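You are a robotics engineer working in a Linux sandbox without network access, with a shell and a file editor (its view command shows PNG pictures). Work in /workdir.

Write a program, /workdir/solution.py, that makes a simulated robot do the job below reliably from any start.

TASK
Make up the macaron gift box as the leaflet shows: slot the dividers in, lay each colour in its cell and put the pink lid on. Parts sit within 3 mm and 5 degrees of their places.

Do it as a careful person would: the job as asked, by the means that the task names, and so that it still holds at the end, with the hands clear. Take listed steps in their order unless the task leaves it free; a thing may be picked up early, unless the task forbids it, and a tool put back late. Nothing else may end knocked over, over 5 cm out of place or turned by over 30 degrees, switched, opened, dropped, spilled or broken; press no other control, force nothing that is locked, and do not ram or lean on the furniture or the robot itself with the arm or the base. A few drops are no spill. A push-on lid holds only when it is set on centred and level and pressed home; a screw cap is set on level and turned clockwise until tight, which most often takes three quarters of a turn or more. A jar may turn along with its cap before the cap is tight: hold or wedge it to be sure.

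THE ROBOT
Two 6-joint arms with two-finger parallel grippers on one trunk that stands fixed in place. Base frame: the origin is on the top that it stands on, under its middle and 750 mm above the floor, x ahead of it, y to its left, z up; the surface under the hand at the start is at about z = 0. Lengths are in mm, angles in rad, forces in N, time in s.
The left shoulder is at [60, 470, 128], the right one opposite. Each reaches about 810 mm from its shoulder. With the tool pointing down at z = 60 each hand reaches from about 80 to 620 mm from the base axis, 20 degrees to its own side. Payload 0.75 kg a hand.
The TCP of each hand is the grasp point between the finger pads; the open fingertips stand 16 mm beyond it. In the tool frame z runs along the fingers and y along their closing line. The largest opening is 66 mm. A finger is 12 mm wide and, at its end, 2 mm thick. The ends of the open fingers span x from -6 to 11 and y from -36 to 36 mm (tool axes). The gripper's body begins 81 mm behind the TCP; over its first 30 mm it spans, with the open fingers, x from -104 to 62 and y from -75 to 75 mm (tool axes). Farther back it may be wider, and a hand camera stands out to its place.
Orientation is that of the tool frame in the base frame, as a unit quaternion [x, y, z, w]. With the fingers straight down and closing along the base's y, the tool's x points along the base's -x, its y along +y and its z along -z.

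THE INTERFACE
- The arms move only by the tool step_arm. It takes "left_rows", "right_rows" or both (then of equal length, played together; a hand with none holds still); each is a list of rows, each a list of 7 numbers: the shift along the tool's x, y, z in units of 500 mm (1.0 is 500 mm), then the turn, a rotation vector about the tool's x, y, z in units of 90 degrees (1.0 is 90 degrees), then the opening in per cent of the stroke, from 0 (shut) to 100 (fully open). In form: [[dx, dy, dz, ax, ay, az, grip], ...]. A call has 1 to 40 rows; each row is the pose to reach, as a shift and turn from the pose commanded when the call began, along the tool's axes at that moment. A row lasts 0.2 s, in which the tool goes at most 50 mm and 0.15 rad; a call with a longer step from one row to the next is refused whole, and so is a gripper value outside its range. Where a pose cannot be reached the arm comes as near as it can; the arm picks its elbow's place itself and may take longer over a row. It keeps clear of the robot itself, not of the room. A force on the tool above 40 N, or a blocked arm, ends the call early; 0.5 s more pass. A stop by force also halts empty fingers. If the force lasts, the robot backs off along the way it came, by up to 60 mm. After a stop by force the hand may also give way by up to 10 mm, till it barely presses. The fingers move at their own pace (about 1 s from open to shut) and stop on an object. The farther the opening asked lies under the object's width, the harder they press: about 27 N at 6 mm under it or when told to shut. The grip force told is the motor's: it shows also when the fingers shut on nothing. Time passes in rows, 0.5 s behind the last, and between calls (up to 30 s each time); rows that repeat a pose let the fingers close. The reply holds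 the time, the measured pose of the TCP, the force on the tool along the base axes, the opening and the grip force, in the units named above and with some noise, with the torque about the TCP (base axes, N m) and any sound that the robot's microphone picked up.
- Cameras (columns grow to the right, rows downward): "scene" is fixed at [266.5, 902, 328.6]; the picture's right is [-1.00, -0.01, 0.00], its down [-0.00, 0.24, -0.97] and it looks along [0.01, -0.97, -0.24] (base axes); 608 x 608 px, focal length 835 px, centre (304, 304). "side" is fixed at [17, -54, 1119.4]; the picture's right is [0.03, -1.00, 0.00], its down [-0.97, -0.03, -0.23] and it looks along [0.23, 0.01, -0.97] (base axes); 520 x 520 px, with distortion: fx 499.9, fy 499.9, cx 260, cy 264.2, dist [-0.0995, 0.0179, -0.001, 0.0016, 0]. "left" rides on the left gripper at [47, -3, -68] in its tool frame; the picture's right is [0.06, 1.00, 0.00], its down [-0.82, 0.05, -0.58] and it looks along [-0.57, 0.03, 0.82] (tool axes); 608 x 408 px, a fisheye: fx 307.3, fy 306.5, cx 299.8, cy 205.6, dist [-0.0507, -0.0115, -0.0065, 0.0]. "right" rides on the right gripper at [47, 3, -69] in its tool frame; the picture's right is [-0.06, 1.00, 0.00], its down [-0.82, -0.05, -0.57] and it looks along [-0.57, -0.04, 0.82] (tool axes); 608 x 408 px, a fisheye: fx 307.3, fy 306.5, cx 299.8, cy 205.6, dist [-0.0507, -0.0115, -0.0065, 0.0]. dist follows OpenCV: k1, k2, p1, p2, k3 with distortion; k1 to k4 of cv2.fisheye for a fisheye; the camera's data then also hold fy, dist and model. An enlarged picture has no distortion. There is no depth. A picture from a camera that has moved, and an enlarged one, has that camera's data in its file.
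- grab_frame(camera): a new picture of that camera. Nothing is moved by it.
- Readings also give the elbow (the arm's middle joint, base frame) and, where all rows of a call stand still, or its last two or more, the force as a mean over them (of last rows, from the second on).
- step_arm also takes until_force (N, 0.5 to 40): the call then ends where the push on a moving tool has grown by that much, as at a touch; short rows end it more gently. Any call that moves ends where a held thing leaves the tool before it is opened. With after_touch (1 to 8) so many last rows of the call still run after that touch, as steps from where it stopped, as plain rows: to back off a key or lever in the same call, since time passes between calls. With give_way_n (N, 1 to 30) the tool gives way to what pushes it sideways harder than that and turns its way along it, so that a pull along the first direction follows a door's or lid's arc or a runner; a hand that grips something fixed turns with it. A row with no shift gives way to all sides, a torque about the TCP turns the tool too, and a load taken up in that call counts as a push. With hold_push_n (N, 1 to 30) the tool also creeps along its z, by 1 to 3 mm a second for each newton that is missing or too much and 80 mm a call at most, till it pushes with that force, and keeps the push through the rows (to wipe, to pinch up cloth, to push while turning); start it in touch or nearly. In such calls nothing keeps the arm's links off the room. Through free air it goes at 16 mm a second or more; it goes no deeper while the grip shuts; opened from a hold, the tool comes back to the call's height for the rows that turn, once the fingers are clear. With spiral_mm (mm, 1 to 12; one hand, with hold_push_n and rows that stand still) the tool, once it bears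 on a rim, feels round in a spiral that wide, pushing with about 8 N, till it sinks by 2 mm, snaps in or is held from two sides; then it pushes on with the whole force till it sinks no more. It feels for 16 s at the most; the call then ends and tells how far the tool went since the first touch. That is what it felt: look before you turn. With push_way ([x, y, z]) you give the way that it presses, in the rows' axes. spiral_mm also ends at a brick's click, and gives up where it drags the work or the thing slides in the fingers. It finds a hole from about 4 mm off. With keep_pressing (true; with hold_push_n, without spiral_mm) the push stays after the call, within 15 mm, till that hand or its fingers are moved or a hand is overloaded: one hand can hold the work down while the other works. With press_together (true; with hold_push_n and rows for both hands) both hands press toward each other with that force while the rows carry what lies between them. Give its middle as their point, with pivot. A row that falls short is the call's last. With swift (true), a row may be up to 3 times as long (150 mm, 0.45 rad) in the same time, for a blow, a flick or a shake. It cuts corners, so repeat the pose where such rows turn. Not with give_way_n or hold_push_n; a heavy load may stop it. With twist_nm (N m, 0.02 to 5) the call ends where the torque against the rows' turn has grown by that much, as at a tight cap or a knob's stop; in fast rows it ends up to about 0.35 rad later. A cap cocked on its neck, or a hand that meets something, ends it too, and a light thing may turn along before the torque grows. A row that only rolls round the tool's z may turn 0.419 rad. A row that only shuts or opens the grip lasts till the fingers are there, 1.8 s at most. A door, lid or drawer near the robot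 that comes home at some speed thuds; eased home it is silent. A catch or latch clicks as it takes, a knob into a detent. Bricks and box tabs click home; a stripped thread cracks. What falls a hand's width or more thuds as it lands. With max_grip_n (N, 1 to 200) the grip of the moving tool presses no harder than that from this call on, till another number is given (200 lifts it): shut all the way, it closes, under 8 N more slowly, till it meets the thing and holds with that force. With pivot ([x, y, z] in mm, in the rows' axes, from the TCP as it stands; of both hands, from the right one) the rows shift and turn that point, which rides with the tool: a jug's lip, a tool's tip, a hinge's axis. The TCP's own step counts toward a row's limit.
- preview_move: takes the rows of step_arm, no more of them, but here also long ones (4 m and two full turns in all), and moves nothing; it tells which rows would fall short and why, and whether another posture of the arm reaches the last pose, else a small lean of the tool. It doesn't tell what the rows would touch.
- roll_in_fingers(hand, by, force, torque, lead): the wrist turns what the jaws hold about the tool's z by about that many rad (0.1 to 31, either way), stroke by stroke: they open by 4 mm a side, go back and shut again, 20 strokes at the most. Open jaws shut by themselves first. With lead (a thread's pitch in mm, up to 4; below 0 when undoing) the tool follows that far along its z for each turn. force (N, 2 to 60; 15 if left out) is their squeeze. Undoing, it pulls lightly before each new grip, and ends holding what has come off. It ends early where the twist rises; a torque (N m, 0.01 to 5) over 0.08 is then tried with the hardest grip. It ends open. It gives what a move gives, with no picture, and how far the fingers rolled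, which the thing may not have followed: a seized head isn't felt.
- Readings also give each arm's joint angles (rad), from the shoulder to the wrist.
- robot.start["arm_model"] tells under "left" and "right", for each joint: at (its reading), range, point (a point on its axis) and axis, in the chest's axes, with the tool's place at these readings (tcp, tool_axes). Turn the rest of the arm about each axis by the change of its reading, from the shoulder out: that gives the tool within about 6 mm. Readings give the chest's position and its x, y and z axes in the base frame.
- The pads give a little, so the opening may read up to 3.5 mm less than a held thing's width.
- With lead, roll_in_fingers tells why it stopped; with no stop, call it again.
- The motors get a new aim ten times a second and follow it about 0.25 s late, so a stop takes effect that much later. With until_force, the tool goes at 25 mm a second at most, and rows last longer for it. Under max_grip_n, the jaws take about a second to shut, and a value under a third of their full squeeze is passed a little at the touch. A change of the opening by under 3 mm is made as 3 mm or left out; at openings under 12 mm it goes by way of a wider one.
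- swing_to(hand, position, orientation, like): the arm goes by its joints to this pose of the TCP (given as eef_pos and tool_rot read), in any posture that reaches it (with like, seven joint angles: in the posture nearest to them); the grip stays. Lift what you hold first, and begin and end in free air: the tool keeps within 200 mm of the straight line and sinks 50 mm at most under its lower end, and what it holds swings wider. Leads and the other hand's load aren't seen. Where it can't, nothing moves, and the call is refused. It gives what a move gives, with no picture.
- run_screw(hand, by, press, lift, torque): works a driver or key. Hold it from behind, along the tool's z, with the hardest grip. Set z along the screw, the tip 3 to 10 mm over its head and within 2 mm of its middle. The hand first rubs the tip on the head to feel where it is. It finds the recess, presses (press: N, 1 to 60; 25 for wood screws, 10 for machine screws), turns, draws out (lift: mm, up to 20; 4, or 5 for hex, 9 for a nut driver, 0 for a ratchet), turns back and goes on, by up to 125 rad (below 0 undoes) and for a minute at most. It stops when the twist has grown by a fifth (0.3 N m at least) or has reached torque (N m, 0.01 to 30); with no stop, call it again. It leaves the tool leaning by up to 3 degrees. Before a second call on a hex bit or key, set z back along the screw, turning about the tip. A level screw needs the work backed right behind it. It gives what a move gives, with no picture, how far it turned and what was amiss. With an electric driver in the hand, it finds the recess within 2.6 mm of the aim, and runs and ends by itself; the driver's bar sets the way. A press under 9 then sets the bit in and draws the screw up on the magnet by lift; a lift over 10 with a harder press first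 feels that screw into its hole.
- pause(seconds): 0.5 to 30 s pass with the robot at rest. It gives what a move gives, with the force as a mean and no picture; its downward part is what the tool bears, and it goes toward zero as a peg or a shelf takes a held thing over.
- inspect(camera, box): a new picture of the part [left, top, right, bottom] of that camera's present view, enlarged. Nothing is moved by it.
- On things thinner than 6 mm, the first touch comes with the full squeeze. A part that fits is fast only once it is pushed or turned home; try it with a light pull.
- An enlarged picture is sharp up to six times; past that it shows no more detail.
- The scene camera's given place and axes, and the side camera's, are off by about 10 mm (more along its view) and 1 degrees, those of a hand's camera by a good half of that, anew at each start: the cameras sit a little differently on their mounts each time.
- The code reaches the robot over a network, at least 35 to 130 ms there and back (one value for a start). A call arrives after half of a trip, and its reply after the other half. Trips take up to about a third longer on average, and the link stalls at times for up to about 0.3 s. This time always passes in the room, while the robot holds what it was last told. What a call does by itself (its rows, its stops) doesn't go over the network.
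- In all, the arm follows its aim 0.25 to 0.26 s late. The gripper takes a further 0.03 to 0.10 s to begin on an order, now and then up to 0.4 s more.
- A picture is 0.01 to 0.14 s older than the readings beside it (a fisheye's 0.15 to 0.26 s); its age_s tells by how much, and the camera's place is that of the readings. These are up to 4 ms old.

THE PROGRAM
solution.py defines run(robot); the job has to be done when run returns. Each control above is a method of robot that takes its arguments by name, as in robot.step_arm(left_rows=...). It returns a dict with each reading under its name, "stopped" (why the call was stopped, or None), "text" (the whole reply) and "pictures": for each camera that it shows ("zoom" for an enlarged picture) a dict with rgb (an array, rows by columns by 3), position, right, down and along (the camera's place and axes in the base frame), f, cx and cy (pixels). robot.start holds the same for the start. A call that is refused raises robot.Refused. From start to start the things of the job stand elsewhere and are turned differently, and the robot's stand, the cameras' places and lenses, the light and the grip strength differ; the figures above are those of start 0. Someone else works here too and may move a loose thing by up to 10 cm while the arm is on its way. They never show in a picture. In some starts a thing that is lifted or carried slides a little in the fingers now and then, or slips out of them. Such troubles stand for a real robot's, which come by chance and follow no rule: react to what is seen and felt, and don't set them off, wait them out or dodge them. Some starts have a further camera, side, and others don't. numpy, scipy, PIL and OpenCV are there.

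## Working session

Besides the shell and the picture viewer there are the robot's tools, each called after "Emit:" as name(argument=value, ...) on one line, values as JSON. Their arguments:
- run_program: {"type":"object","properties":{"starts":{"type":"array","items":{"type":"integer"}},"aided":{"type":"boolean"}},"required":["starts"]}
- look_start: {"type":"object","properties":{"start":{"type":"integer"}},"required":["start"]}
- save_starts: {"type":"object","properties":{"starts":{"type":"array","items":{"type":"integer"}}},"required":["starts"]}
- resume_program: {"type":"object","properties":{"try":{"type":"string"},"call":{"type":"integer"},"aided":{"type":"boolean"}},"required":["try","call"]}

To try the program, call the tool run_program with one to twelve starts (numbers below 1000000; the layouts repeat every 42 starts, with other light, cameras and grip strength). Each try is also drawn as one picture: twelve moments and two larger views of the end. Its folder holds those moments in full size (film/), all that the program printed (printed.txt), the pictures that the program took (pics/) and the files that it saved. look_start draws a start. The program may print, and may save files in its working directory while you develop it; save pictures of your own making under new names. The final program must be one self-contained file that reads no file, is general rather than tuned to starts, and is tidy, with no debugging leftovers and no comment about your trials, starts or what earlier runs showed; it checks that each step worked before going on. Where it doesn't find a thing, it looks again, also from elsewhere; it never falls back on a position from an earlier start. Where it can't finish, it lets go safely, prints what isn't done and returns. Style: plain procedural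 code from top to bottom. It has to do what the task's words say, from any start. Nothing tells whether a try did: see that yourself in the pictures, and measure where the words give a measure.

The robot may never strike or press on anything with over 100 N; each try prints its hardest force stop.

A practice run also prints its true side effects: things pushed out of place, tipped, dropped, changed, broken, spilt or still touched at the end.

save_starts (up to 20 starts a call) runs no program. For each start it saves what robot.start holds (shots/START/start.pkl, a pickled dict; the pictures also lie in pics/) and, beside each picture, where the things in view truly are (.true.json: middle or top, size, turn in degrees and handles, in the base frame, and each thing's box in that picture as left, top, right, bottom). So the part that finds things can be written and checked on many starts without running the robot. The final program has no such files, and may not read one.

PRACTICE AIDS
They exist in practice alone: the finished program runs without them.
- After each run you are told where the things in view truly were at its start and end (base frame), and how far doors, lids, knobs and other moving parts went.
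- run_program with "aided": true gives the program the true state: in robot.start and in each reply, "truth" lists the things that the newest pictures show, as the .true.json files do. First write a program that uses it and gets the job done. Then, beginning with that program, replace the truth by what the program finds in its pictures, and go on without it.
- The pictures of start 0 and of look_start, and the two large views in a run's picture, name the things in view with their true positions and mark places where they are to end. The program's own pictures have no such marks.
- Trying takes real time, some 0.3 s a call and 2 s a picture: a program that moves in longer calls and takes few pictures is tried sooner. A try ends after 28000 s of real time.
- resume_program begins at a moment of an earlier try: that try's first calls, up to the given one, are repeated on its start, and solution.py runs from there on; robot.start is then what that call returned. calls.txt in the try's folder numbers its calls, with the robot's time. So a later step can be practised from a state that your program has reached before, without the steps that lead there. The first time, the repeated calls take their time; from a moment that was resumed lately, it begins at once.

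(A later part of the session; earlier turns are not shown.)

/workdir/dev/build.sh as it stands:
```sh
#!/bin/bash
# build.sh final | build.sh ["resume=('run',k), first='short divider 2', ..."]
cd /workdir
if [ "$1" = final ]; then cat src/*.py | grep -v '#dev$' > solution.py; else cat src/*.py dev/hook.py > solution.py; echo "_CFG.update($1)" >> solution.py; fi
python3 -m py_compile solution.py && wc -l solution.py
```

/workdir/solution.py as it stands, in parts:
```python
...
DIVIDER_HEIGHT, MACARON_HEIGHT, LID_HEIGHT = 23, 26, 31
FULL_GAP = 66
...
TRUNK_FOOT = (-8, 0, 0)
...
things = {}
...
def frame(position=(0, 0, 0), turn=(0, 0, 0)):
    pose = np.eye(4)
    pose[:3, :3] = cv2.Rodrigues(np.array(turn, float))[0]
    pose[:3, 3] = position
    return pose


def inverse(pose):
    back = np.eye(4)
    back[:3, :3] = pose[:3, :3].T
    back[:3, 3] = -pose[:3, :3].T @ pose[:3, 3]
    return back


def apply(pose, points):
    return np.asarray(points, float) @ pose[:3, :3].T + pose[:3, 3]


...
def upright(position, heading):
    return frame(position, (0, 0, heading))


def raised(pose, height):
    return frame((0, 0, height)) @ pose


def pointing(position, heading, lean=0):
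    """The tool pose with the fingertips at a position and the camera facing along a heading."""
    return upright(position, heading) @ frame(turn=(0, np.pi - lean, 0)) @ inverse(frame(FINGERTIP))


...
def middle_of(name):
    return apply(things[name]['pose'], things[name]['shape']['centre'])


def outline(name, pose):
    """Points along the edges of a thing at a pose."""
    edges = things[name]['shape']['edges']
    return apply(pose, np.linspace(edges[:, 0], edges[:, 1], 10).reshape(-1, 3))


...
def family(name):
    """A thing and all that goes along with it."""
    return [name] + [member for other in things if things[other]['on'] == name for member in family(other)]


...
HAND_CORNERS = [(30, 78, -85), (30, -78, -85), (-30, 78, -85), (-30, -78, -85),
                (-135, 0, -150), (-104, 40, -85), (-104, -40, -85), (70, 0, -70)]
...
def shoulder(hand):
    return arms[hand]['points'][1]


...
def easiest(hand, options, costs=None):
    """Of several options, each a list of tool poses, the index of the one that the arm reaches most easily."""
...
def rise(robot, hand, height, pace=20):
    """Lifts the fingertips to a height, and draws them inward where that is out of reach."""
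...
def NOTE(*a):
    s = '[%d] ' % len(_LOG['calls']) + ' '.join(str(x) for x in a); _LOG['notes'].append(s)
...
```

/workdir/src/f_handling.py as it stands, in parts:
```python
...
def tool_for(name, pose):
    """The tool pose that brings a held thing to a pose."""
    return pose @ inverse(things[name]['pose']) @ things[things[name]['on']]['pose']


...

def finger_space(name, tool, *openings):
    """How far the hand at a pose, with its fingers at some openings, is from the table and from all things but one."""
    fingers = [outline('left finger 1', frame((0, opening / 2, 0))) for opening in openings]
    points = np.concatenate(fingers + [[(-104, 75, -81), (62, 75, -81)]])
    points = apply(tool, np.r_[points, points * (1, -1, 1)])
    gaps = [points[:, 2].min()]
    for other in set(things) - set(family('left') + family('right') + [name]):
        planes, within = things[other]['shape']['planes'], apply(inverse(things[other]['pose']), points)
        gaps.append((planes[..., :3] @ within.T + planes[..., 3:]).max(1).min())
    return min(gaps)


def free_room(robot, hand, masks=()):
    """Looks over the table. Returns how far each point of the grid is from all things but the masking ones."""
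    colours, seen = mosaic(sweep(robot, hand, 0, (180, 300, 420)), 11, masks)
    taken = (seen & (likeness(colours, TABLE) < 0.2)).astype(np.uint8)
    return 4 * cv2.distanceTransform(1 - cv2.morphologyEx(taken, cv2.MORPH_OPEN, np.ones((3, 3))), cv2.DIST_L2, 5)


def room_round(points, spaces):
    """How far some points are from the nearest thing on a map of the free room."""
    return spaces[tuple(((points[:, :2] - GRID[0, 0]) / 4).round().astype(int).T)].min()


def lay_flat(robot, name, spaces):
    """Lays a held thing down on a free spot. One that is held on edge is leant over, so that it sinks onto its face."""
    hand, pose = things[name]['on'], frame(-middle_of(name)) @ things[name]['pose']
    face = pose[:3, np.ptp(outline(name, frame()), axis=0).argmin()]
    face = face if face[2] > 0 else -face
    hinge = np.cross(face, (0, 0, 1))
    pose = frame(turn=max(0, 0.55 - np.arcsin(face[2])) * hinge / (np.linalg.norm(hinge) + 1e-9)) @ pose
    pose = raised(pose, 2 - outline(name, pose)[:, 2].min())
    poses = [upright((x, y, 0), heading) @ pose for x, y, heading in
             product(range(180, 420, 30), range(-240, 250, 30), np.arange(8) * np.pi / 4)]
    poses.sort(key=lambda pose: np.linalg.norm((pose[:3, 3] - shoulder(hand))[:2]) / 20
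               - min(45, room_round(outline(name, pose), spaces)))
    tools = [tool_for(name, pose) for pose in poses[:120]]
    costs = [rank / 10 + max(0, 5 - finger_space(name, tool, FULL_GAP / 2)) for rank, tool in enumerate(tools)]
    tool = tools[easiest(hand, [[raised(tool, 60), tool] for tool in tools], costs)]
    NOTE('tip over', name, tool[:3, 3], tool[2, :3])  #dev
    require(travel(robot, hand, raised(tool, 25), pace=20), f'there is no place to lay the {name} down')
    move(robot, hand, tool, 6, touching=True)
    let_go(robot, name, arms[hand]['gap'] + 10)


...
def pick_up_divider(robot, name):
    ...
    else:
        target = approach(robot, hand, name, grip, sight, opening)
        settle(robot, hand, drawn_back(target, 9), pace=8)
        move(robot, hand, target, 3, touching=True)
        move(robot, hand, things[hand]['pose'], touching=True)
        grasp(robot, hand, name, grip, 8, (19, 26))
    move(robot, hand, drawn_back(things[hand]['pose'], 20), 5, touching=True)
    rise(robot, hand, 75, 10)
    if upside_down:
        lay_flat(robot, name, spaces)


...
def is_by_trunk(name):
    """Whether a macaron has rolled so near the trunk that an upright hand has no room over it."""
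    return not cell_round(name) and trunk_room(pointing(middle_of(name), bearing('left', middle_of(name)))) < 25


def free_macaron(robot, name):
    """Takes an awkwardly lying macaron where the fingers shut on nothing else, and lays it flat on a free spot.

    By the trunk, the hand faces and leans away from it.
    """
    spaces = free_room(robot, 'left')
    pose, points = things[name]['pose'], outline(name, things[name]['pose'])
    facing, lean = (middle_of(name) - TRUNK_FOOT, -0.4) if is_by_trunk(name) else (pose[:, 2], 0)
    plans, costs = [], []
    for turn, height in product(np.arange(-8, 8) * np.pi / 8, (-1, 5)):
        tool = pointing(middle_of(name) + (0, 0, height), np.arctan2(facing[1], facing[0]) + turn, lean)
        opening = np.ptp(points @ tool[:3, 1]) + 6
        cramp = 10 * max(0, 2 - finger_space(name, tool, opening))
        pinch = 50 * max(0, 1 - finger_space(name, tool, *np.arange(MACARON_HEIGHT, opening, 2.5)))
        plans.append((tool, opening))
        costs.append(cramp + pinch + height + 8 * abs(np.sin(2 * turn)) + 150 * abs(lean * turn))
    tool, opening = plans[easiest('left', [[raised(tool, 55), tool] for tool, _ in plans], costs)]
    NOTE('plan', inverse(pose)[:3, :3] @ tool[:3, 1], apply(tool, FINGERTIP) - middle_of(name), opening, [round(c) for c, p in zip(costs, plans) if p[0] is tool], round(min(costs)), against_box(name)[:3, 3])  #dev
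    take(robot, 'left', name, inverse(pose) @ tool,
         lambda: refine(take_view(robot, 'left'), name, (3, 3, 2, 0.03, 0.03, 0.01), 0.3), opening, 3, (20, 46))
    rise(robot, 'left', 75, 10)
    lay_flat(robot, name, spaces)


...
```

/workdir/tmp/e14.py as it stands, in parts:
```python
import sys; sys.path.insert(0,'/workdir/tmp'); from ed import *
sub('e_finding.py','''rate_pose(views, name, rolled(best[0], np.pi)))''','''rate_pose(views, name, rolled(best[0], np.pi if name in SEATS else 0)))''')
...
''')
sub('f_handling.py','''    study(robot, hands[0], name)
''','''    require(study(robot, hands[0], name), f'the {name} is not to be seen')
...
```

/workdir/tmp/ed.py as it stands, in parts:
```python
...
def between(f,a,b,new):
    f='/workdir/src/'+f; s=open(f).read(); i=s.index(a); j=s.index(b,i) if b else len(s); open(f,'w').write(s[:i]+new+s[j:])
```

```bash
cd /workdir && cat > tmp/e15.py <<'EOF'
import sys; sys.path.insert(0,'/workdir/tmp'); from ed import *
between('f_handling.py','def finger_space(','def free_room(','''def finger_space(name, tool, *openings):
    """How far the hand at a pose, with its fingers at some openings, is from the table and from all things but one."""
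    fingers = [outline('left finger 1', frame((0, opening / 2, 0))) for opening in openings]
    points = np.concatenate(fingers + [[(-4, 46 + max(openings) / 2, -55), (-104, 75, -81), (62, 75, -81)]])
    points = apply(tool, np.r_[points, points * (1, -1, 1)])
    gaps = [points[:, 2].min()]
    for other in set(things) - set(family('left') + family('right') + [name]):
        planes, within = things[other]['shape']['planes'], apply(inverse(things[other]['pose']), points)
        gaps.append((planes[..., :3] @ within.T + planes[..., 3:]).max(1).min())
    return min(gaps)


''')
between('f_handling.py','def lay_flat(','    tool = tools[easiest(','''def leant_over(name, face, slant):
    """A thing's pose just over the table's origin, turned so that one face looks upward by a slant or more."""
    hinge = np.cross(face, (0, 0, 1))
    turn = max(0, slant - np.arctan2(face[2], np.linalg.norm(hinge))) * hinge / (np.linalg.norm(hinge) + 1e-9)
    pose = frame(turn=turn) @ frame(-middle_of(name)) @ things[name]['pose']
    return raised(pose, 2 - outline(name, pose)[:, 2].min())


def lay_flat(robot, name, spaces, slant):
    """Lays a held thing down on a free spot. One that is held on edge is leant over, so that it sinks onto its face."""
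    hand, face = things[name]['on'], things[name]['pose'][:3, np.ptp(outline(name, frame()), axis=0).argmin()]
    leant = max((leant_over(name, side * face, slant) for side in (1, -1)),
                key=lambda pose: apply(tool_for(name, pose), HAND_CORNERS)[:, 2].min())

    def drawback(pose):
        distance = np.linalg.norm((pose[:3, 3] - shoulder(hand))[:2])
        return distance / 20 + max(0, distance - 520) / 2 - min(45, room_round(outline(name, pose), spaces))

    poses = [upright((x, y, 0), heading) @ leant for x, y, heading in
             product(range(120, 420, 30), range(-270, 280, 30), np.arange(8) * np.pi / 4)]
    tools = [tool_for(name, pose) for pose in sorted(poses, key=drawback)[:120]]
    costs = [rank / 10 + 5 * max(0, 8 - finger_space(name, tool, FULL_GAP / 2)) for rank, tool in enumerate(tools)]
''')
sub('f_handling.py','''    if upside_down:
        lay_flat(robot, name, spaces)
''','''    if upside_down:
        lay_flat(robot, name, spaces, 0.55)
''')
between('f_handling.py','''    spaces = free_room(robot, 'left')
    pose, points''','''    tool, opening = plans[''','''    spaces = free_room(robot, 'left', [name])
    pose, points = things[name]['pose'], outline(name, things[name]['pose'])
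    facing, leans = (middle_of(name) - TRUNK_FOOT, [-0.4]) if is_by_trunk(name) else (pose[:, 2], [0, 0.15, 0.3])
    plans, costs = [], []
    for turn, height, lean in product(np.arange(-8, 8) * np.pi / 8, (-1, 5), leans):
        tool = pointing(middle_of(name) + (0, 0, height), np.arctan2(facing[1], facing[0]) + turn, lean)
        opening = np.ptp(points @ tool[:3, 1]) + 6
        cramp = 10 * max(0, 2 - finger_space(name, tool, opening))
        pinch = 50 * max(0, 1 - finger_space(name, tool, *np.arange(MACARON_HEIGHT, opening, 2.5)))
        skew = 60 * abs(turn) if lean < 0 else 8 * abs(np.sin(2 * turn)) + 100 * lean
        plans.append((tool, opening))
        costs.append(cramp + pinch + skew + height)
''')
sub('f_handling.py','''    rise(robot, 'left', 75, 10)
    lay_flat(robot, name, spaces)
''','''    rise(robot, 'left', 75, 10)
    lay_flat(robot, name, spaces, 0.75)
''')
sub('f_handling.py',"    NOTE('tip over', name, tool[:3, 3], tool[2, :3])  #dev","    NOTE('tip over', name, tool[:3, 3], tool[2, :3], round(finger_space(name, tool, 33)), round(room_round(outline(name, tool @ inverse(things[hand]['pose']) @ things[name]['pose']), spaces)))  #dev")
EOF
python3 tmp/e15.py && dev/build.sh final && awk 'length>120' solution.py; sed -n '/^def leant_over/,/^def clearance/p' solution.py; grep -hE "tip over .*macaron|fallen 3" runs/047*/notes.txt | grep -A1 "tip over.*0\.5[0-9]* *-0\.8\|tip over.*0\.49\|tip over.*-0\.5 \|0\.38" | grep -v "^--" | cut -c1-110
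```

```text
1893 solution.py
def leant_over(name, face, slant):
    """A thing's pose just over the table's origin, turned so that one face looks upward by a slant or more."""
    hinge = np.cross(face, (0, 0, 1))
    turn = max(0, slant - np.arctan2(face[2], np.linalg.norm(hinge))) * hinge / (np.linalg.norm(hinge) + 1e-9)
    pose = frame(turn=turn) @ frame(-middle_of(name)) @ things[name]['pose']
    return raised(pose, 2 - outline(name, pose)[:, 2].min())


def lay_flat(robot, name, spaces, slant):
    """Lays a held thing down on a free spot. One that is held on edge is leant over, so that it sinks onto its face."""
    hand, face = things[name]['on'], things[name]['pose'][:3, np.ptp(outline(name, frame()), axis=0).argmin()]
    leant = max((leant_over(name, side * face, slant) for side in (1, -1)),
                key=lambda pose: apply(tool_for(name, pose), HAND_CORNERS)[:, 2].min())

    def drawback(pose):
        distance = np.linalg.norm((pose[:3, 3] - shoulder(hand))[:2])
        return distance / 20 + max(0, distance - 520) / 2 - min(45, room_round(outline(name, pose), spaces))

    poses = [upright((x, y, 0), heading) @ leant for x, y, heading in
             product(range(120, 420, 30), range(-270, 280, 30), np.arange(8) * np.pi / 4)]
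    tools = [tool_for(name, pose) for pose in sorted(poses, key=drawback)[:120]]
    costs = [rank / 10 + 5 * max(0, 8 - finger_space(name, tool, FULL_GAP / 2)) for rank, tool in enumerate(tools)]
    tool = tools[easiest(hand, [[raised(tool, 60), tool] for tool in tools], costs)]
    require(travel(robot, hand, raised(tool, 25), pace=20), f'there is no place to lay the {name} down')
    move(robot, hand, tool, 6, touching=True)
    let_go(robot, name, arms[hand]['gap'] + 10)


def clearance(tool, other):
[478] tip over red macaron 2 [170.35 239.89  41.78] [-0.38  0.38 -0.84]
[494] fallen 3 red macaron 2 1.01 [164.62 244.87  13.36] [-0.02  0.01  1.  ] 91.0
[626] tip over blue macaron 2 [184.42 229.02  40.78] [ 0.    0.54 -0.84]
[642] fallen 3 blue macaron 2 1.01 [180.74 219.98  13.92] [0.02 0.   1.  ] 4.0
[247] tip over blue macaron 1 [384.96  51.15  39.15] [ 0.    0.52 -0.85]
[263] fallen 3 blue macaron 1 1.0 [370.35  44.51  15.52] [-0.02 -0.02  1.  ] 138.0
[673] tip over blue macaron 2 [386.56  62.5   37.63] [-0.5   0.   -0.87]
[688] fallen 3 blue macaron 2 1.01 [370.01  73.01  16.01] [ 0.   -0.01  1.  ] 58.0
[374] tip over red macaron 1 [383.43  23.66  36.31] [ 0.    0.53 -0.85]
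[389] fallen 3 red macaron 1 0.86 [399.33  32.73  20.42] [-0.01  1.    0.03] 110.0
[406] tip over red macaron 1 [382.22 -59.72  35.67] [-0.    0.49 -0.87]
[421] fallen 3 red macaron 1 0.86 [400.34 -64.45  20.2 ] [-0.1   0.99  0.01] 66.0
[369] tip over red macaron 1 [384.19  24.92  35.45] [ 0.01  0.51 -0.86]
[385] fallen 3 red macaron 1 0.92 [398.57  34.27  20.26] [0.03 1.   0.01] 115.0
[402] tip over red macaron 1 [ 186.05 -112.63   37.38] [ 0.   -0.53 -0.85]
[418] fallen 3 red macaron 1 0.92 [ 179.4  -122.46   20.18] [-0.12  0.99 -0.02] 160.0
[360] tip over red macaron 1 [386.34  82.29  35.29] [ 0.    0.55 -0.83]
[375] fallen 3 red macaron 1 0.98 [376.46  74.79  13.13] [ 0.   -0.01  1.  ] -41.0
```

```bash
cd /workdir && ls && ls src old dev tmp | head -150 && wc -l src/*.py solution.py
```

```text
__pycache__
dev
old
pics
runs
shots
solution.py
src
start0
tmp
dev:
base0.py
build.sh
calib.py
errs.py
hook.py
kin.py
lib.py
plot.py
rec.sh
show.py
truth.py
v1.py

old:
src_016
src_018
src_020
src_024
src_026
src_028
src_031
src_032
src_040
src_041
src_045

src:
a_geometry.py
b_models.py
c_vision.py
d_arms.py
e_finding.py
f_handling.py
z_run.py

tmp:
a.png
an1.py
b.png
big.py
boxcal.pkl
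cal2.pkl
col.py
e1.py
e10.py
e11.py
e12.py
e13.py
e14.py
e15.py
e2.py
e3.py
e4.py
e5.py
e6.py
e7.py
e8.py
e9.py
ed.py
f1.py
fing.pkl
g1.py
g2.py
g3.py
g4.py
g5.py
g6.py
h1.py
h2.py
h3.py
h4.py
h5.py
j1.py
j2.py
j3.py
j4.py
k1.py
k2.py
kdata.pkl
leaf.pkl
m.py
m1.png
m2.png
m3.png
mont.py
o1.py
pole.npy
px.py
q1.py
q2.py
q3.py
q4.py
q5.py
q6.py
q7.py
q8.py
q9.py
r1.py
r2.py
r3.py
raw.pkl
reach.py
series.pkl
summ.py
t1.py
t10.py
t11.py
t12.py
t13.py
t14.py
t2.py
t3.py
t4.py
t5.py
t6.py
t7.py
t8.py
t9.py
u1.py
u2.py
u3.py
u4.py
u5.py
v2.py
w1.py
w2.py
w3.py
w4.py
w5.py
w6.py
z.py
z2.py
   100 src/a_geometry.py
   143 src/b_models.py
   235 src/c_vision.py
   290 src/d_arms.py
   357 src/e_finding.py
   718 src/f_handling.py
    81 src/z_run.py
  1893 solution.py
  3817 total
```

```bash
cd /workdir && cat dev/build.sh && cat dev/hook.py && cat src/f_handling.py
```

```text
#!/bin/bash
# build.sh final | build.sh ["resume=('run',k), first='short divider 2', ..."]
cd /workdir
if [ "$1" = final ]; then cat src/*.py | grep -v '#dev$' > solution.py; else cat src/*.py dev/hook.py > solution.py; echo "_CFG.update($1)" >> solution.py; fi
python3 -m py_compile solution.py && wc -l solution.py

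# ---- development harness
import pickle as _pk, time as _time, copy as _copy, traceback as _tb
np.set_printoptions(precision=2, suppress=True, linewidth=200)
_LOG = dict(calls=[], notes=[], fits=[], errs=[], snaps=[])
_CFG = dict(resume=None, first=None, last=None, drop=None, tries=7, anew=True)
def NOTE(*a):
    s = '[%d] ' % len(_LOG['calls']) + ' '.join(str(x) for x in a); _LOG['notes'].append(s)
def ERR(hand, goal, touching, distance):
    a = arms[hand]; _LOG['errs'].append((len(_LOG['calls']), hand, distance, difference(things[hand]['pose'], true_tool(hand, goal)[0]), goal - a['angles'], touching))
def TRACE(view, name, samples, scores, r, share, change):
    _LOG['fits'].append((len(_LOG['calls']), name, dict(pixels=samples['pixels'].astype(np.float32), normals=samples['normals'].astype(np.float32)), scores.astype(np.float16), r.astype(np.float16), share, change))
def _snap():
    return dict(arms={h: dict(a, balks=list(a['balks'])) for h, a in arms.items()}, room=dict(room), n=len(sightings),
                things={n: {k: v for k, v in t.items() if k != 'shape'} for n, t in things.items()})
_DROP = {}
def _practice_drop(k):
    """Opens the fingers on purpose somewhere along a carry."""
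    hand = 'left' if 'left_rows' in k else 'right'; name = arms[hand]['load']; cfg = _CFG['drop']
    if not name or not cfg or not any(w in name for w in cfg['names']): return False
    if name not in _DROP and cfg.get('near'):
        total = np.linalg.norm(k[hand + '_rows'][-1][:2]) * 500
        if total < 80: return False
        _DROP[name] = max(10, total - _RNG.uniform(*cfg['near']))
    if name not in _DROP: _DROP[name] = _RNG.uniform(*cfg['range'][_RNG.integers(len(cfg['range']))]) if _RNG.random() < cfg.get('p', 1) else np.inf
    rows = np.array(k[hand + '_rows']); path = np.cumsum(np.linalg.norm(np.diff(np.r_[[np.zeros(3)], rows[:, :3] * 500], axis=0), axis=1))
    if path[-1] < _DROP[name]: _DROP[name] -= path[-1]; return False
    i = int(np.searchsorted(path, _DROP[name])); _DROP[name] = np.inf
    rows = np.r_[rows, rows[-1:], rows[-1:]][:i + 3]; rows[i:, 6] = min(100, (things[name]['width'] + 7) / .66)
    k[hand + '_rows'] = rows.tolist(); NOTE('PRACTICE DROP', name); return True
class _Proxy:
    def __init__(s, robot, start): s._r = robot; s.start = start; s.Refused = robot.Refused; _LOG['start'] = start
    def __getattr__(s, n):
        def call(**k):
            _LOG['snaps'].append(_snap())
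            drop = n == 'step_arm' and _practice_drop(k)
            try: r = getattr(s._r, n)(**k)
            except Exception as e:
                _LOG['calls'].append((n, k, {'refused': str(e)}, {})); raise
            if drop:
                hand = 'left' if 'left_rows' in k else 'right'; note_readings(r); r = dict(r, stopped='the held thing left the tool')
                _FAKE.append((hand, twist(inverse(read_tool(hand, arms[hand]['command'])[0] @ frame(np.array(k[hand + '_rows'][-1][:3]) * 500, np.array(k[hand + '_rows'][-1][3:6]) * np.pi / 2)) @ read_tool(hand, arms[hand]['angles'] + .5 * droop(hand, arms[hand]['angles']))[0])))
                row = (_FAKE[-1][1] / np.repeat((500, np.pi / 2), 3)).tolist() + [k[hand + '_rows'][-1][6]]
                r = dict(s._r.step_arm(**{hand + '_rows': [row]}), stopped='the held thing left the tool'); _LOG['extra'] = _LOG.get('extra', []) + [len(_LOG['calls']) + 1]
            _LOG['calls'].append((n, k, r, {a: (t['pose'].copy(), t['on']) for a, t in things.items()})); return r
        return call
_FAKE = []
_run, _set_up, _attempt = run, set_up, attempt
def set_up(robot):
    _set_up(robot)
    if _CFG['resume']:
        L, k = _OLD, _CFG['resume'][1]
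        if 'snaps' in L:
            S = L['snaps'][k]; arms.update(S['arms']); room.update(S['room']); sightings.extend(L['sightings'][:S['n']])
            for n, t in S['things'].items(): things[n].update(t)
        else:
            arms.update(L['arms']); room['wall'] = -600
            for n, (p, on) in L['things'].items(): things[n].update(pose=p, on=on, touches=9)
_STATE = dict(on=None, off=False)
def attempt(robot, step, *a):
    label = a[0] if a else step.__name__
    if step is leave: return _attempt(robot, step, *a)
    if _STATE['off']: return True
    if _CFG['first'] and not _STATE['on']:
        if label != _CFG['first']: return True
        _STATE['on'] = True; real = step
        step = lambda robot, anew, *a: real(robot, anew or _CFG['anew'], *a)
    count = [0]; inner = step
    def limited(robot, anew, *a):
        count[0] += 1
        if count[0] > _CFG['tries']: raise KeyboardInterrupt
        return inner(robot, anew, *a)
    try: done = _attempt(robot, limited, *a)
    except KeyboardInterrupt: done = False
    if label == _CFG['last']: _STATE['off'] = True
    return done
def run(robot):
    global _OLD, _RNG
    t0 = _time.process_time(); start = robot.start
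    if _CFG['resume']: _OLD = _pk.load(open('/workdir/runs/%s/log.pkl' % _CFG['resume'][0], 'rb')); start = _OLD['start']
    _RNG = np.random.default_rng(int(abs(start['left_eef_pos'][0] * 1000 + start['right_eef_pos'][1] * 10)) + _CFG.get('seed', 0))
    try: _run(_Proxy(robot, start))
    except Exception: NOTE(_tb.format_exc()); print('CRASH', _tb.format_exc()[-600:])
    NOTE('cpu', round(_time.process_time() - t0)); _LOG['arms'] = arms; _LOG['sightings'] = sightings; _LOG['snaps'].append(_snap())
    _LOG['things'] = {a: (t['pose'].copy(), t['on']) for a, t in things.items()}
    _pk.dump(_LOG, open('log.pkl', 'wb'))
    open('notes.txt', 'w').write('\n'.join(_LOG['notes']) + '\n')
def DBG(*a): pass
_study, _FLIPPED = study, set()
def study(robot, hand, name):
    ok = _study(robot, hand, name)
    if _CFG.get('flip') and name in SEATS and name not in _FLIPPED and things[name]['pose'][2, 2] > .6:
        _FLIPPED.add(name); place(name, things[name]['pose'] @ frame((0, 0, DIVIDER_HEIGHT), (np.pi, 0, 0))); NOTE('PRACTICE FLIP', name)
    return ok
_places, _centre, _NUDGED = places_for_box, centre_macaron, set()
def places_for_box(spaces):
    P = _places(spaces)
    if _CFG.get('far'):
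        Q = [p for p in P if _CFG['far'][0] < stretch(p, 'left') < _CFG['far'][1] and leeway(p, 999) > 15]
        i = int(_RNG.integers(max(1, len(Q) // 4))); return Q[i:] or P
    return P
def centre_macaron(robot, name, cell, tolerance):
    if _CFG.get('nudge') and name not in _NUDGED and np.linalg.norm((apply(things['box']['pose'], cell + (0,)) - shoulder('left'))[:2]) > 578:
        _NUDGED.add(name); measure_macaron(robot, name, (3, 3, 0.3)); NOTE('PRACTICE NUDGE', off_centre(name, cell))
        try: nudge_macaron(robot, name, cell)
        except RuntimeError as e: NOTE('nudge failed', e)
    _centre(robot, name, cell, tolerance)
_lay, _STRAYED = lay_macaron, set()
def lay_macaron(robot, anew, name):
    if name in _CFG.get('stray', ()) and name not in _STRAYED:
        _STRAYED.add(name); park(robot, 'right'); spaces = free_room(robot, 'left'); R = _CFG['stray'][name]
        spots = [upright(shoulder('left') * (1, 1, 0) + (R * np.cos(a), R * np.sin(a), 0), a) for a in np.radians(np.arange(-80, -50, 1))]
        spot = max(spots, key=lambda p: min(45, room_round(p[None, :3, 3], spaces)) - p[0, 3] / 100)
        fetch_macaron(robot, name, MACARON_GRIPS[3], raised(spot @ MACARON_GRIPS[3], 60))
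        travel(robot, 'left', tool_for(name, raised(spot, 40)), 60); carry(robot, name, raised(spot, 2)); let_go(robot, name, 50)
        NOTE('PRACTICE STRAY', name, spot[:3, 3]); place(name, UNSEEN); raise RuntimeError('practice')
    _lay(robot, anew, name)
_lay2, _TRUNKED = lay_macaron, set()
def lay_macaron(robot, anew, name):
    if name in _CFG.get('trunk', ()) and name not in _TRUNKED:
        _TRUNKED.add(name); bring_box_within_reach(robot); park(robot, 'right'); spaces = free_room(robot, 'left')
        for _ in range(200):
            a, R = np.radians(_RNG.uniform(-45, 75)), _RNG.choice([76, 76, 80, 90, 105, 125])
            spot = upright((R * np.cos(a) - 8, R * np.sin(a), 0), a); grip = pointing((0, 0, 14), 0, -0.4)
            if finger_space(name, spot @ grip, 52) > 3 and np.abs(apply(inverse(things['box']['pose']), spot[:3, 3])[:2] / (132, 82)).max() > 1 and reachable('left', [spot @ grip, raised(spot @ grip, 60)]): break
        fetch_macaron(robot, name, grip, raised(spot @ grip, 60))
        travel(robot, 'left', tool_for(name, raised(frame(60 * spot[:3, 0]) @ spot, 60)), 75); travel(robot, 'left', tool_for(name, raised(frame(12 * spot[:3, 0]) @ spot, 50)), 60)
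        settle(robot, 'left', tool_for(name, raised(frame(12 * spot[:3, 0]) @ spot, 8))); carry(robot, name, raised(spot, 2)); let_go(robot, name, 50)
        NOTE('PRACTICE TRUNK', name, spot[:3, 3]); place(name, in_box(frame((0, 0, 44)))); raise RuntimeError('practice')
    _lay2(robot, anew, name)
_attempt2 = attempt
def attempt(robot, step, *a):
    if a and any(w in a[0] for w in _CFG.get('skip', ())): return True
    return _attempt2(robot, step, *a)


# ---------------------------------------------------------------- taking and setting down

HALF_TURNS = (upright((0, 0, 0), 0), upright((0, 0, 0), np.pi))


def tool_for(name, pose):
    """The tool pose that brings a held thing to a pose."""
    return pose @ inverse(things[name]['pose']) @ things[things[name]['on']]['pose']


def in_box(pose):
    """A pose in the box's axes, as one in the base frame."""
    return things['box']['pose'] @ pose


def against_box(name):
    """A thing's pose in the box's axes."""
    return inverse(things['box']['pose']) @ things[name]['pose']


def has_stayed(name, pose, slack):
    """Whether a thing is still at a pose, give or take so many mm or hundredths of a rad."""
    return np.abs(difference(pose, things[name]['pose']) * (1, 1, 1, 100, 100, 100)).max() < slack


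def square_up(hand, name, grip):
    """Notes that a held thing sits square between the pads."""
    miss = twist(inverse(things[hand]['pose']) @ things[name]['pose'] @ grip) * (1, 0, 1, 0, 1, 0)
    place(name, things[hand]['pose'] @ frame(miss[:3], miss[3:]) @ inverse(grip))


def drawn_back(tool, distance):
    return tool @ frame((0, 0, -distance))


def approach(robot, hand, name, grip, sight, opening):
    """Brings the open fingers up to a grip on a thing, and looks at it twice on the way. Returns the tool's goal."""
    for distance, gap, way, slack in ((55, FULL_GAP, travel, 25), (20, opening, move, 8)):
        arms[hand]['opening'], before = gap, things[name]['pose']
        require(way(robot, hand, drawn_back(before @ grip, distance)), f'the {name} is out of reach')
        require(sight() and has_stayed(name, before, slack), f'the {name} is no longer where it was')
    return things[name]['pose'] @ grip


def grasp(robot, hand, name, grip, force, widths):
    """Shuts the fingers on a thing, and makes sure by their gap that they hold it."""
    thing, opening = things[name], arms[hand]['opening']
    gap = set_fingers(robot, hand, 0, force)
    NOTE('take', name, gap, twist(inverse(things[hand]['pose']) @ thing['pose'] @ grip)[:3])  #dev
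    if not widths[0] < gap < widths[1]:
        arms[hand]['balks'].append(things[hand]['pose'])
        set_fingers(robot, hand, opening)
        raise RuntimeError(f'the fingers missed the {name}')
    thing.update(on=hand, width=gap, taken_at=thing['pose'] @ grip, touches=thing['touches'] + 1)
    arms[hand]['load'] = name
    square_up(hand, name, grip)


def take(robot, hand, name, grip, sight, opening, force, widths):
    target = approach(robot, hand, name, grip, sight, opening)
    move(robot, hand, target, 8, touching=True)
    if abs((inverse(target) @ things[hand]['pose'])[2, 3]) > 5:
        arms[hand]['balks'].append(target)
        raise RuntimeError(f'the fingers did not get down to the {name}')
    settle(robot, hand, target, (1.2, 1), 8)
    grasp(robot, hand, name, grip, force, widths)


def carry(robot, name, pose, pace=5):
    """Moves a held thing to a pose where it may touch something."""
    move(robot, things[name]['on'], tool_for(name, pose), pace, touching=True)
    NOTE('carry', twist(inverse(pose) @ things[name]['pose']) * (1, 1, 1, 57.3, 57.3, 57.3), arms[things[name]['on']]['gap'])  #dev


def lift_off(robot, hand):
    """Draws the empty fingers clear of the work and opens them."""
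    height = apply(things[hand]['pose'], FINGERTIP)[2]
    if height < 120 and not move(robot, hand, drawn_back(things[hand]['pose'], 25), 10):
        rise(robot, hand, height + 25, 10)
    arms[hand]['opening'] = FULL_GAP
    rise(robot, hand, 85)


def let_go(robot, name, opening):
    hand = things[name]['on']
    arms[hand]['load'] = things[name]['on'] = None
    set_fingers(robot, hand, opening)
    lift_off(robot, hand)


def put_back(robot, hand):
    """Sets what a hand holds down where it took it."""
    name = arms[hand]['load']
    travel(robot, hand, raised(things[name]['taken_at'], 30))
    move(robot, hand, things[name]['taken_at'], 6, touching=True)
    let_go(robot, name, arms[hand]['gap'] + 12)


def bring_over_box(robot, name, pose, height):
    """Carries a held thing at a height to a pose in the box's axes, and makes sure that the box is still there."""
    hand, before = things[name]['on'], things['box']['pose']
    require(travel(robot, hand, tool_for(name, in_box(pose)), height, 25), 'the box is out of reach')
    require(look(robot, hand, 'box') and has_stayed('box', before, 20), 'the box has moved')


def finger_space(name, tool, *openings):
    """How far the hand at a pose, with its fingers at some openings, is from the table and from all things but one."""
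    fingers = [outline('left finger 1', frame((0, opening / 2, 0))) for opening in openings]
    points = np.concatenate(fingers + [[(-4, 46 + max(openings) / 2, -55), (-104, 75, -81), (62, 75, -81)]])
    points = apply(tool, np.r_[points, points * (1, -1, 1)])
    gaps = [points[:, 2].min()]
    for other in set(things) - set(family('left') + family('right') + [name]):
        planes, within = things[other]['shape']['planes'], apply(inverse(things[other]['pose']), points)
        gaps.append((planes[..., :3] @ within.T + planes[..., 3:]).max(1).min())
    return min(gaps)


def free_room(robot, hand, masks=()):
    """Looks over the table. Returns how far each point of the grid is from all things but the masking ones."""
    colours, seen = mosaic(sweep(robot, hand, 0, (180, 300, 420)), 11, masks)
    taken = (seen & (likeness(colours, TABLE) < 0.2)).astype(np.uint8)
    return 4 * cv2.distanceTransform(1 - cv2.morphologyEx(taken, cv2.MORPH_OPEN, np.ones((3, 3))), cv2.DIST_L2, 5)


def room_round(points, spaces):
    """How far some points are from the nearest thing on a map of the free room."""
< truncated lines 268-550 >
...eat, 2.3, -6, 13)))
    if end_heights(name)[0] > inside:
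        return False
    outward = apply(seat, (-half_length(name), 0, -FLOOR)) / half_length(name)
    for _ in range(2):
        for draw, slope in ((1.5, 12), (5, 1)):
            carry(robot, name, in_box(frame(draw * outward) @ pitched(name, seat, -0.5, -6, slope)), 1.5)
        view = take_view(robot, things[name]['on'])
        if not (refine(view, 'box', (4, 4, 1, 0.005, 0.005, 0.02)) and watch(robot, name, loose)):
            return False
        NOTE('fed', end_heights(name))  #dev
        if end_heights(name).max() < inside:
            break
    else:
        return False
    for depth in (1.5, 4):
        carry(robot, name, raised(in_box(seat), -depth))
        watch(robot, name, loose, 0.25)
        if end_heights(name).max() < 2.3:
            return True
    return False


def slot_in(robot, anew, name):
    for _ in range(2):
        if things[name]['on'] is None:
            pick_up_divider(robot, name)
    require(things[name]['on'], f'the {name} is upside down')
    if things[name]['on'] in HANDS and things[name]['width'] > 10:
        hand_over(robot, name)
    hand = 'left' if things[name]['on'] == 'left' else 'right'
    if anew:
        find(robot, hand, 'box')
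    bring_box_within_reach(robot)
    if anew and things[name]['on'] == 'rack':
        find(robot, 'right', 'rack', UNSURE)
    seats = [SEATS[name] @ turn for turn in HALF_TURNS]
    ways = [[pitched(name, seat, 48.5 - half_length(name), 45, 13), pitched(name, seat, 2.3, 20, 13)] for seat in seats]
    choice = easiest(hand, [[in_box(pose) @ DIVIDER_GRIP for pose in way] for way in ways])
    seat, (over, near) = seats[choice], ways[choice]
    post_watcher(robot, hand, in_box(near) @ DIVIDER_GRIP)
    if things[name]['on'] == 'rack':
        fetch_divider(robot, name, in_box(over) @ DIVIDER_GRIP)
    bring_over_box(robot, name, over, 70)
    for _ in range(4):
        if line_up_divider(robot, name, seat) and feed_divider(robot, name, seat):
            break
        NOTE('again', end_heights(name))  #dev
        rise(robot, hand, 55, 8)
    else:
        raise RuntimeError(f'the {name} did not go in')
    let_go(robot, name, 14)
    require(watch(robot, name, (2, 0.5, 4, 0.01, 0.04, 0.005), 0.25), f'the {name} is not to be seen in its slot')
    NOTE('left at', end_heights(name))  #dev
    require(end_heights(name).max() < 2.5, f'the {name} stands too high')
    place(name, in_box(seat))
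    things[name]['on'] = 'box'
    look(robot, hand, 'box')


def check_dividers(robot, anew):
    """Makes sure that the dividers are still in their slots after the fingers have worked between them."""
    find(robot, 'left', 'box')
    missing = list(SEATS)
    for turn, aside in ((0, 0), (0, 50), (np.pi / 2, 0)):
        hover(robot, 'left', 'box', turn, aside)
        view = take_view(robot, 'left')
        refine(view, 'box', (4, 4, 2, 0.005, 0.005, 0.02))
        NOTE('dividers', [round(fit(view, name, (1, 1, 2, 0.01, 0.02, 0.01))[1], 2) for name in SEATS])  #dev
        missing = [name for name in missing if fit(view, name, (1, 1, 2, 0.01, 0.02, 0.01))[1] < 0.3]
        if not missing:
            return
    raise RuntimeError(f'the {missing[0]} is no longer in its slot')


# ---------------------------------------------------------------- the macarons

MACARONS = {f'{COLOUR_NAMES[colour]} macaron {1 + (cell[1] < 0)}': cell for cell, colour in PLAN.items()}
LEANS = (0, 0.1, 0.2, 0.3)
MACARON_GRIPS = [pointing((4 * lean, 0, MACARON_HEIGHT - 11.5), 0, lean) for lean in LEANS]
DIAGONALS = np.pi / 4 * np.array((1, 5, 3, 7))


def off_centre(name, cell):
    """How far a macaron is from the middle of a cell's floor."""
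    return against_box(name)[:3, 3] - (cell + (FLOOR,))


def cell_round(name):
    """The cell in which a macaron lies, if any."""
    return next((cell for cell in PLAN if np.linalg.norm(off_centre(name, cell)) < 12), None)


def finger_room(name, tool):
    """How near the fingers come to the box and the other macarons when they stand open round one."""
    tips = apply(tool, [(3, -31, 16), (3, 31, 16)])
    others = [thing['pose'][:2, 3] for other, thing in things.items() if 'macaron' in other and other != name]
    outside = np.abs(apply(inverse(things['box']['pose']), tips)[:, :2]) - (102, 52)
    return min(np.linalg.norm(tips[:, None, :2] - others, axis=2).min() - 20, outside.max(1).min())


def most_upright(tools, height):
    """The index of the tool pose that leans least, of those that the left arm reaches up to a height over them."""
    options = [[raised(tool, height)] for tool in tools]
    return easiest('left', options, [200 * np.hypot(*tool[:2, 2]) for tool in tools])


def measure_macaron(robot, name, slack):
    """Measures a macaron and the box in one picture. Returns whether both are about where expected."""
    view = take_view(robot, 'left')
    return refine(view, 'box', (4, 4, 2, 0.005, 0.005, 0.02)) and refine(view, name, slack + LEVEL, 0.3)


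def nudge_macaron(robot, name, cell):
    """Shuts the fingers loosely on a macaron along a diagonal of its cell, which slides it to the middle."""
    headings = DIAGONALS[2:] if np.prod(off_centre(name, cell)[:2]) > 0 else DIAGONALS[:2]
    grips = [pointing(cell + (RIM - 1.5,), heading, lean) for heading in headings for lean in LEANS]
    grip = grips[most_upright([in_box(grip) for grip in grips], 20)]
    arms['left']['opening'] = 47
    travel(robot, 'left', raised(in_box(grip), 15))
    for _ in range(2):
        require(measure_macaron(robot, name, (3, 3, 0.3)), f'the {name} is no longer where it was')
        settle(robot, 'left', in_box(grip), (0.7, 1.2), 5)
    set_fingers(robot, 'left', 40.5, 3)
    set_fingers(robot, 'left', 46)
    lift_off(robot, 'left')
    place(name, in_box(frame(cell + (FLOOR,))))


def centre_macaron(robot, name, cell, tolerance):
    """Sees to it that a macaron lies flat in the middle of a cell."""
    for _ in range(4):
        require(measure_macaron(robot, name, (3, 3, 0.3)), f'the {name} is not to be seen in its cell')
        NOTE('lies', cell, off_centre(name, cell))  #dev
        if np.linalg.norm(off_centre(name, cell)) < tolerance:
            return
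        nudge_macaron(robot, name, cell)
    raise RuntimeError(f'the {name} is not in the middle of its cell')


def fetch_macaron(robot, name, grip, work):
    """Takes a macaron with the fingers clear of its neighbours, or in two corners if it fell into a cell."""
    cell, headings, opening = cell_round(name), np.arange(24) * np.pi / 12, 56
    if cell:
        centre_macaron(robot, name, cell, 1.9)
        headings, opening = heading_of(things['box']['pose']) + DIAGONALS, 46
    poses = [upright(things[name]['pose'][:3, 3], heading) for heading in headings]
    options = [[raised(pose @ grip, 55), pose @ grip, work] for pose in poses]
    costs = [2 * np.clip(14 - finger_room(name, option[0]), 0, 20) for option in options]
    place(name, poses[easiest('left', options, costs)])
    take(robot, 'left', name, grip, lambda: look(robot, 'left', name), opening, 3, (36, 43))
    rise(robot, 'left', 58, 10)


def is_by_trunk(name):
    """Whether a macaron has rolled so near the trunk that an upright hand has no room over it."""
    return not cell_round(name) and trunk_room(pointing(middle_of(name), bearing('left', middle_of(name)))) < 25


def free_macaron(robot, name):
    """Takes an awkwardly lying macaron where the fingers shut on nothing else, and lays it flat on a free spot.

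    By the trunk, the hand faces and leans away from it.
    """
    spaces = free_room(robot, 'left', [name])
    pose, points = things[name]['pose'], outline(name, things[name]['pose'])
    facing, leans = (middle_of(name) - TRUNK_FOOT, [-0.4]) if is_by_trunk(name) else (pose[:, 2], [0, 0.15, 0.3])
    plans, costs = [], []
    for turn, height, lean in product(np.arange(-8, 8) * np.pi / 8, (-1, 5), leans):
        tool = pointing(middle_of(name) + (0, 0, height), np.arctan2(facing[1], facing[0]) + turn, lean)
        opening = np.ptp(points @ tool[:3, 1]) + 6
        cramp = 10 * max(0, 2 - finger_space(name, tool, opening))
        pinch = 50 * max(0, 1 - finger_space(name, tool, *np.arange(MACARON_HEIGHT, opening, 2.5)))
        skew = 60 * abs(turn) if lean < 0 else 8 * abs(np.sin(2 * turn)) + 100 * lean
        plans.append((tool, opening))
        costs.append(cramp + pinch + skew + height)
    tool, opening = plans[easiest('left', [[raised(tool, 55), tool] for tool, _ in plans], costs)]
    NOTE('plan', inverse(pose)[:3, :3] @ tool[:3, 1], apply(tool, FINGERTIP) - middle_of(name), opening, [round(c) for c, p in zip(costs, plans) if p[0] is tool], round(min(costs)), against_box(name)[:3, 3])  #dev
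    take(robot, 'left', name, inverse(pose) @ tool,
         lambda: refine(take_view(robot, 'left'), name, (3, 3, 2, 0.03, 0.03, 0.01), 0.3), opening, 3, (20, 46))
    rise(robot, 'left', 75, 10)
    lay_flat(robot, name, spaces, 0.75)


def locate_macaron(robot, name):
    """Finds a macaron, and sees to it that it lies flat where an upright hand can take it."""
    for _ in range(3):
        find(robot, 'left', name)
        study(robot, 'left', name)
        if abs(things[name]['pose'][2, 2]) > 0.97 and not is_by_trunk(name):
            return place(name, frame(middle_of(name) - (0, 0, MACARON_HEIGHT / 2)))
        free_macaron(robot, name)
    raise RuntimeError(f'the {name} does not lie flat')


def lower_macaron(robot, name, seat):
    """Carries a macaron low over the table and lowers it into its cell, with the fingers in two of the corners."""
    cell = MACARONS[name]
    bring_over_box(robot, name, raised(seat, 40), 57)
    move(robot, 'left', tool_for(name, raised(in_box(seat), 33)), 15)
    require(measure_macaron(robot, name, (5, 0.5, 5)), f'the {name} is not to be seen over its cell')
    carry(robot, name, raised(in_box(seat), 12))
    for _ in range(3):
        settle(robot, 'left', tool_for(name, raised(in_box(seat), 1.5)), (0.8, 1.2), 5)
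        require(measure_macaron(robot, name, (2, 0.5, 2)), f'the {name} is not to be seen in its cell')
        NOTE('release', off_centre(name, cell))  #dev
        if np.linalg.norm(off_centre(name, cell)[:2]) < 1.2 and off_centre(name, cell)[2] < 3.5:
            break
    if off_centre(name, cell)[2] > 6:
        put_back(robot, 'left')
        raise RuntimeError(f'the {name} did not go into its cell')
    let_go(robot, name, 44)
    place(name, in_box(seat))


def plan_macaron(name, seats):
    """One of some seats for a macaron, and the most upright grip that reaches both the macaron and that seat."""
    position = things[name]['pose'][:3, 3]
    above = raised(upright(position, bearing('left', position)), 75)
    plans = [(seat, grip) for grip in MACARON_GRIPS if reachable('left', [above @ grip]) for seat in seats]
    return plans[most_upright([in_box(seat) @ grip for seat, grip in plans], 95)]


def lay_macaron(robot, anew, name):
    """Lays a macaron in its cell or, if it lies there already, makes sure that it does so well."""
    cell, thing = MACARONS[name], things[name]
    if anew:
        find(robot, 'left', 'box')
    if (anew or is_unseen(name)) and thing['on'] != 'left':
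        thing['on'] = None
        locate_macaron(robot, name)
    bring_box_within_reach(robot)
    park(robot, 'right')
    seats = [upright(cell + (FLOOR,), heading) for heading in DIAGONALS]
    tools = [tool_for(name, in_box(seat)) for seat in seats] if thing['on'] == 'left' else []
    if any(reachable('left', [raised(tool, 75)]) for tool in tools):
        lower_macaron(robot, name, seats[most_upright(tools, 75)])
    else:
        if thing['on'] == 'left':
            put_back(robot, 'left')
        seat, grip = plan_macaron(name, seats)
        work = raised(in_box(seat) @ grip, 66)
        NOTE('lean', name, round(np.hypot(*grip[:2, 2]), 2), np.linalg.norm((in_box(seat)[:3, 3] - shoulder('left'))[:2]).round())  #dev
        if cell_round(name) == cell:
            travel(robot, 'left', work)
        else:
            fetch_macaron(robot, name, grip, work)
            lower_macaron(robot, name, seat)
    thing['on'] = 'box'
    centre_macaron(robot, name, cell, 2.6 if anew else 1.9)


# ---------------------------------------------------------------- the lid

LID_GRIP = pointing((0, 0, LID_HEIGHT + 3.5), np.pi / 2)
LID_SLACK = (5, 5, 5, 0.04, 0.04, 0.04)


def lid_offsets(seat):
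    """How far the lid's lower corners are from their places: the most sideways, and the most in height."""
    corners = np.array([(x, y, 0) for x in (-105, 105) for y in (-55, 55)])
    misses = apply(inverse(seat) @ against_box('lid'), corners) - corners
    return np.abs(misses[:, :2]).max(), misses[:, 2].max()


def lid_sits(robot, seat):
    """Whether the left camera sees the lid all the way down on the box."""
    seen = watch(robot, 'lid', LID_SLACK, 0.4)
    NOTE('lid', np.array(lid_offsets(seat)))  #dev
    return seen and lid_offsets(seat)[0] < 6 and lid_offsets(seat)[1] < 3


def fetch_lid(robot, work, slack):
    options = [[raised(things['lid']['pose'] @ turn @ LID_GRIP, 55), work] for turn in HALF_TURNS]
    place('lid', things['lid']['pose'] @ HALF_TURNS[easiest('right', options)])
    take(robot, 'right', 'lid', LID_GRIP, lambda: look(robot, 'right', 'lid', slack), 40, 200, (8, 25))
    rise(robot, 'right', 85, 10)


def put_lid_on(robot, anew):
    if anew and things['lid']['on'] != 'right':
        find(robot, 'right', 'lid', UNSURE)
    covered = things['lid']['on'] != 'right' and np.linalg.norm(against_box('lid')[:2, 3]) < 105
    if anew and not covered:
        find(robot, 'left', 'box')
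    seats = [frame((0, 0, PLINTH)) @ turn for turn in HALF_TURNS]
    works = [[raised(in_box(seat) @ LID_GRIP, 45)] for seat in seats]
    choice = easiest('right', works)
    seat, work = seats[choice], works[choice][0]
    post_watcher(robot, 'right', work)
    if covered and lid_sits(robot, nearest_turn(seat, against_box('lid'), 2)):
        return
    if things['lid']['on'] != 'right':
        fetch_lid(robot, work, ASKEW if anew else RESTING)
    require(travel(robot, 'right', tool_for('lid', raised(in_box(seat), 42)), 80, 25), 'the box is out of reach')
    for _ in range(4):
        require(watch(robot, 'lid', LID_SLACK), 'the lid and the box are not both to be seen')
        NOTE('lid', np.array(lid_offsets(seat)))  #dev
        if lid_offsets(seat)[0] < 1.6 and lid_offsets(seat)[1] < 34:
            break
        settle(robot, 'right', tool_for('lid', raised(in_box(seat), 29)), pace=10)
    for height in (12, -2, -10, 0):
        carry(robot, 'lid', raised(in_box(seat), height))
        watch(robot, 'lid', LID_SLACK, 0.4)
        NOTE('lid', np.array(lid_offsets(seat)))  #dev
        require(lid_offsets(seat)[1] < max(height, 0) + 6, 'the lid caught on the rim')
    let_go(robot, 'lid', 34)
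    require(lid_sits(robot, seat), 'the lid does not sit on the box')
```

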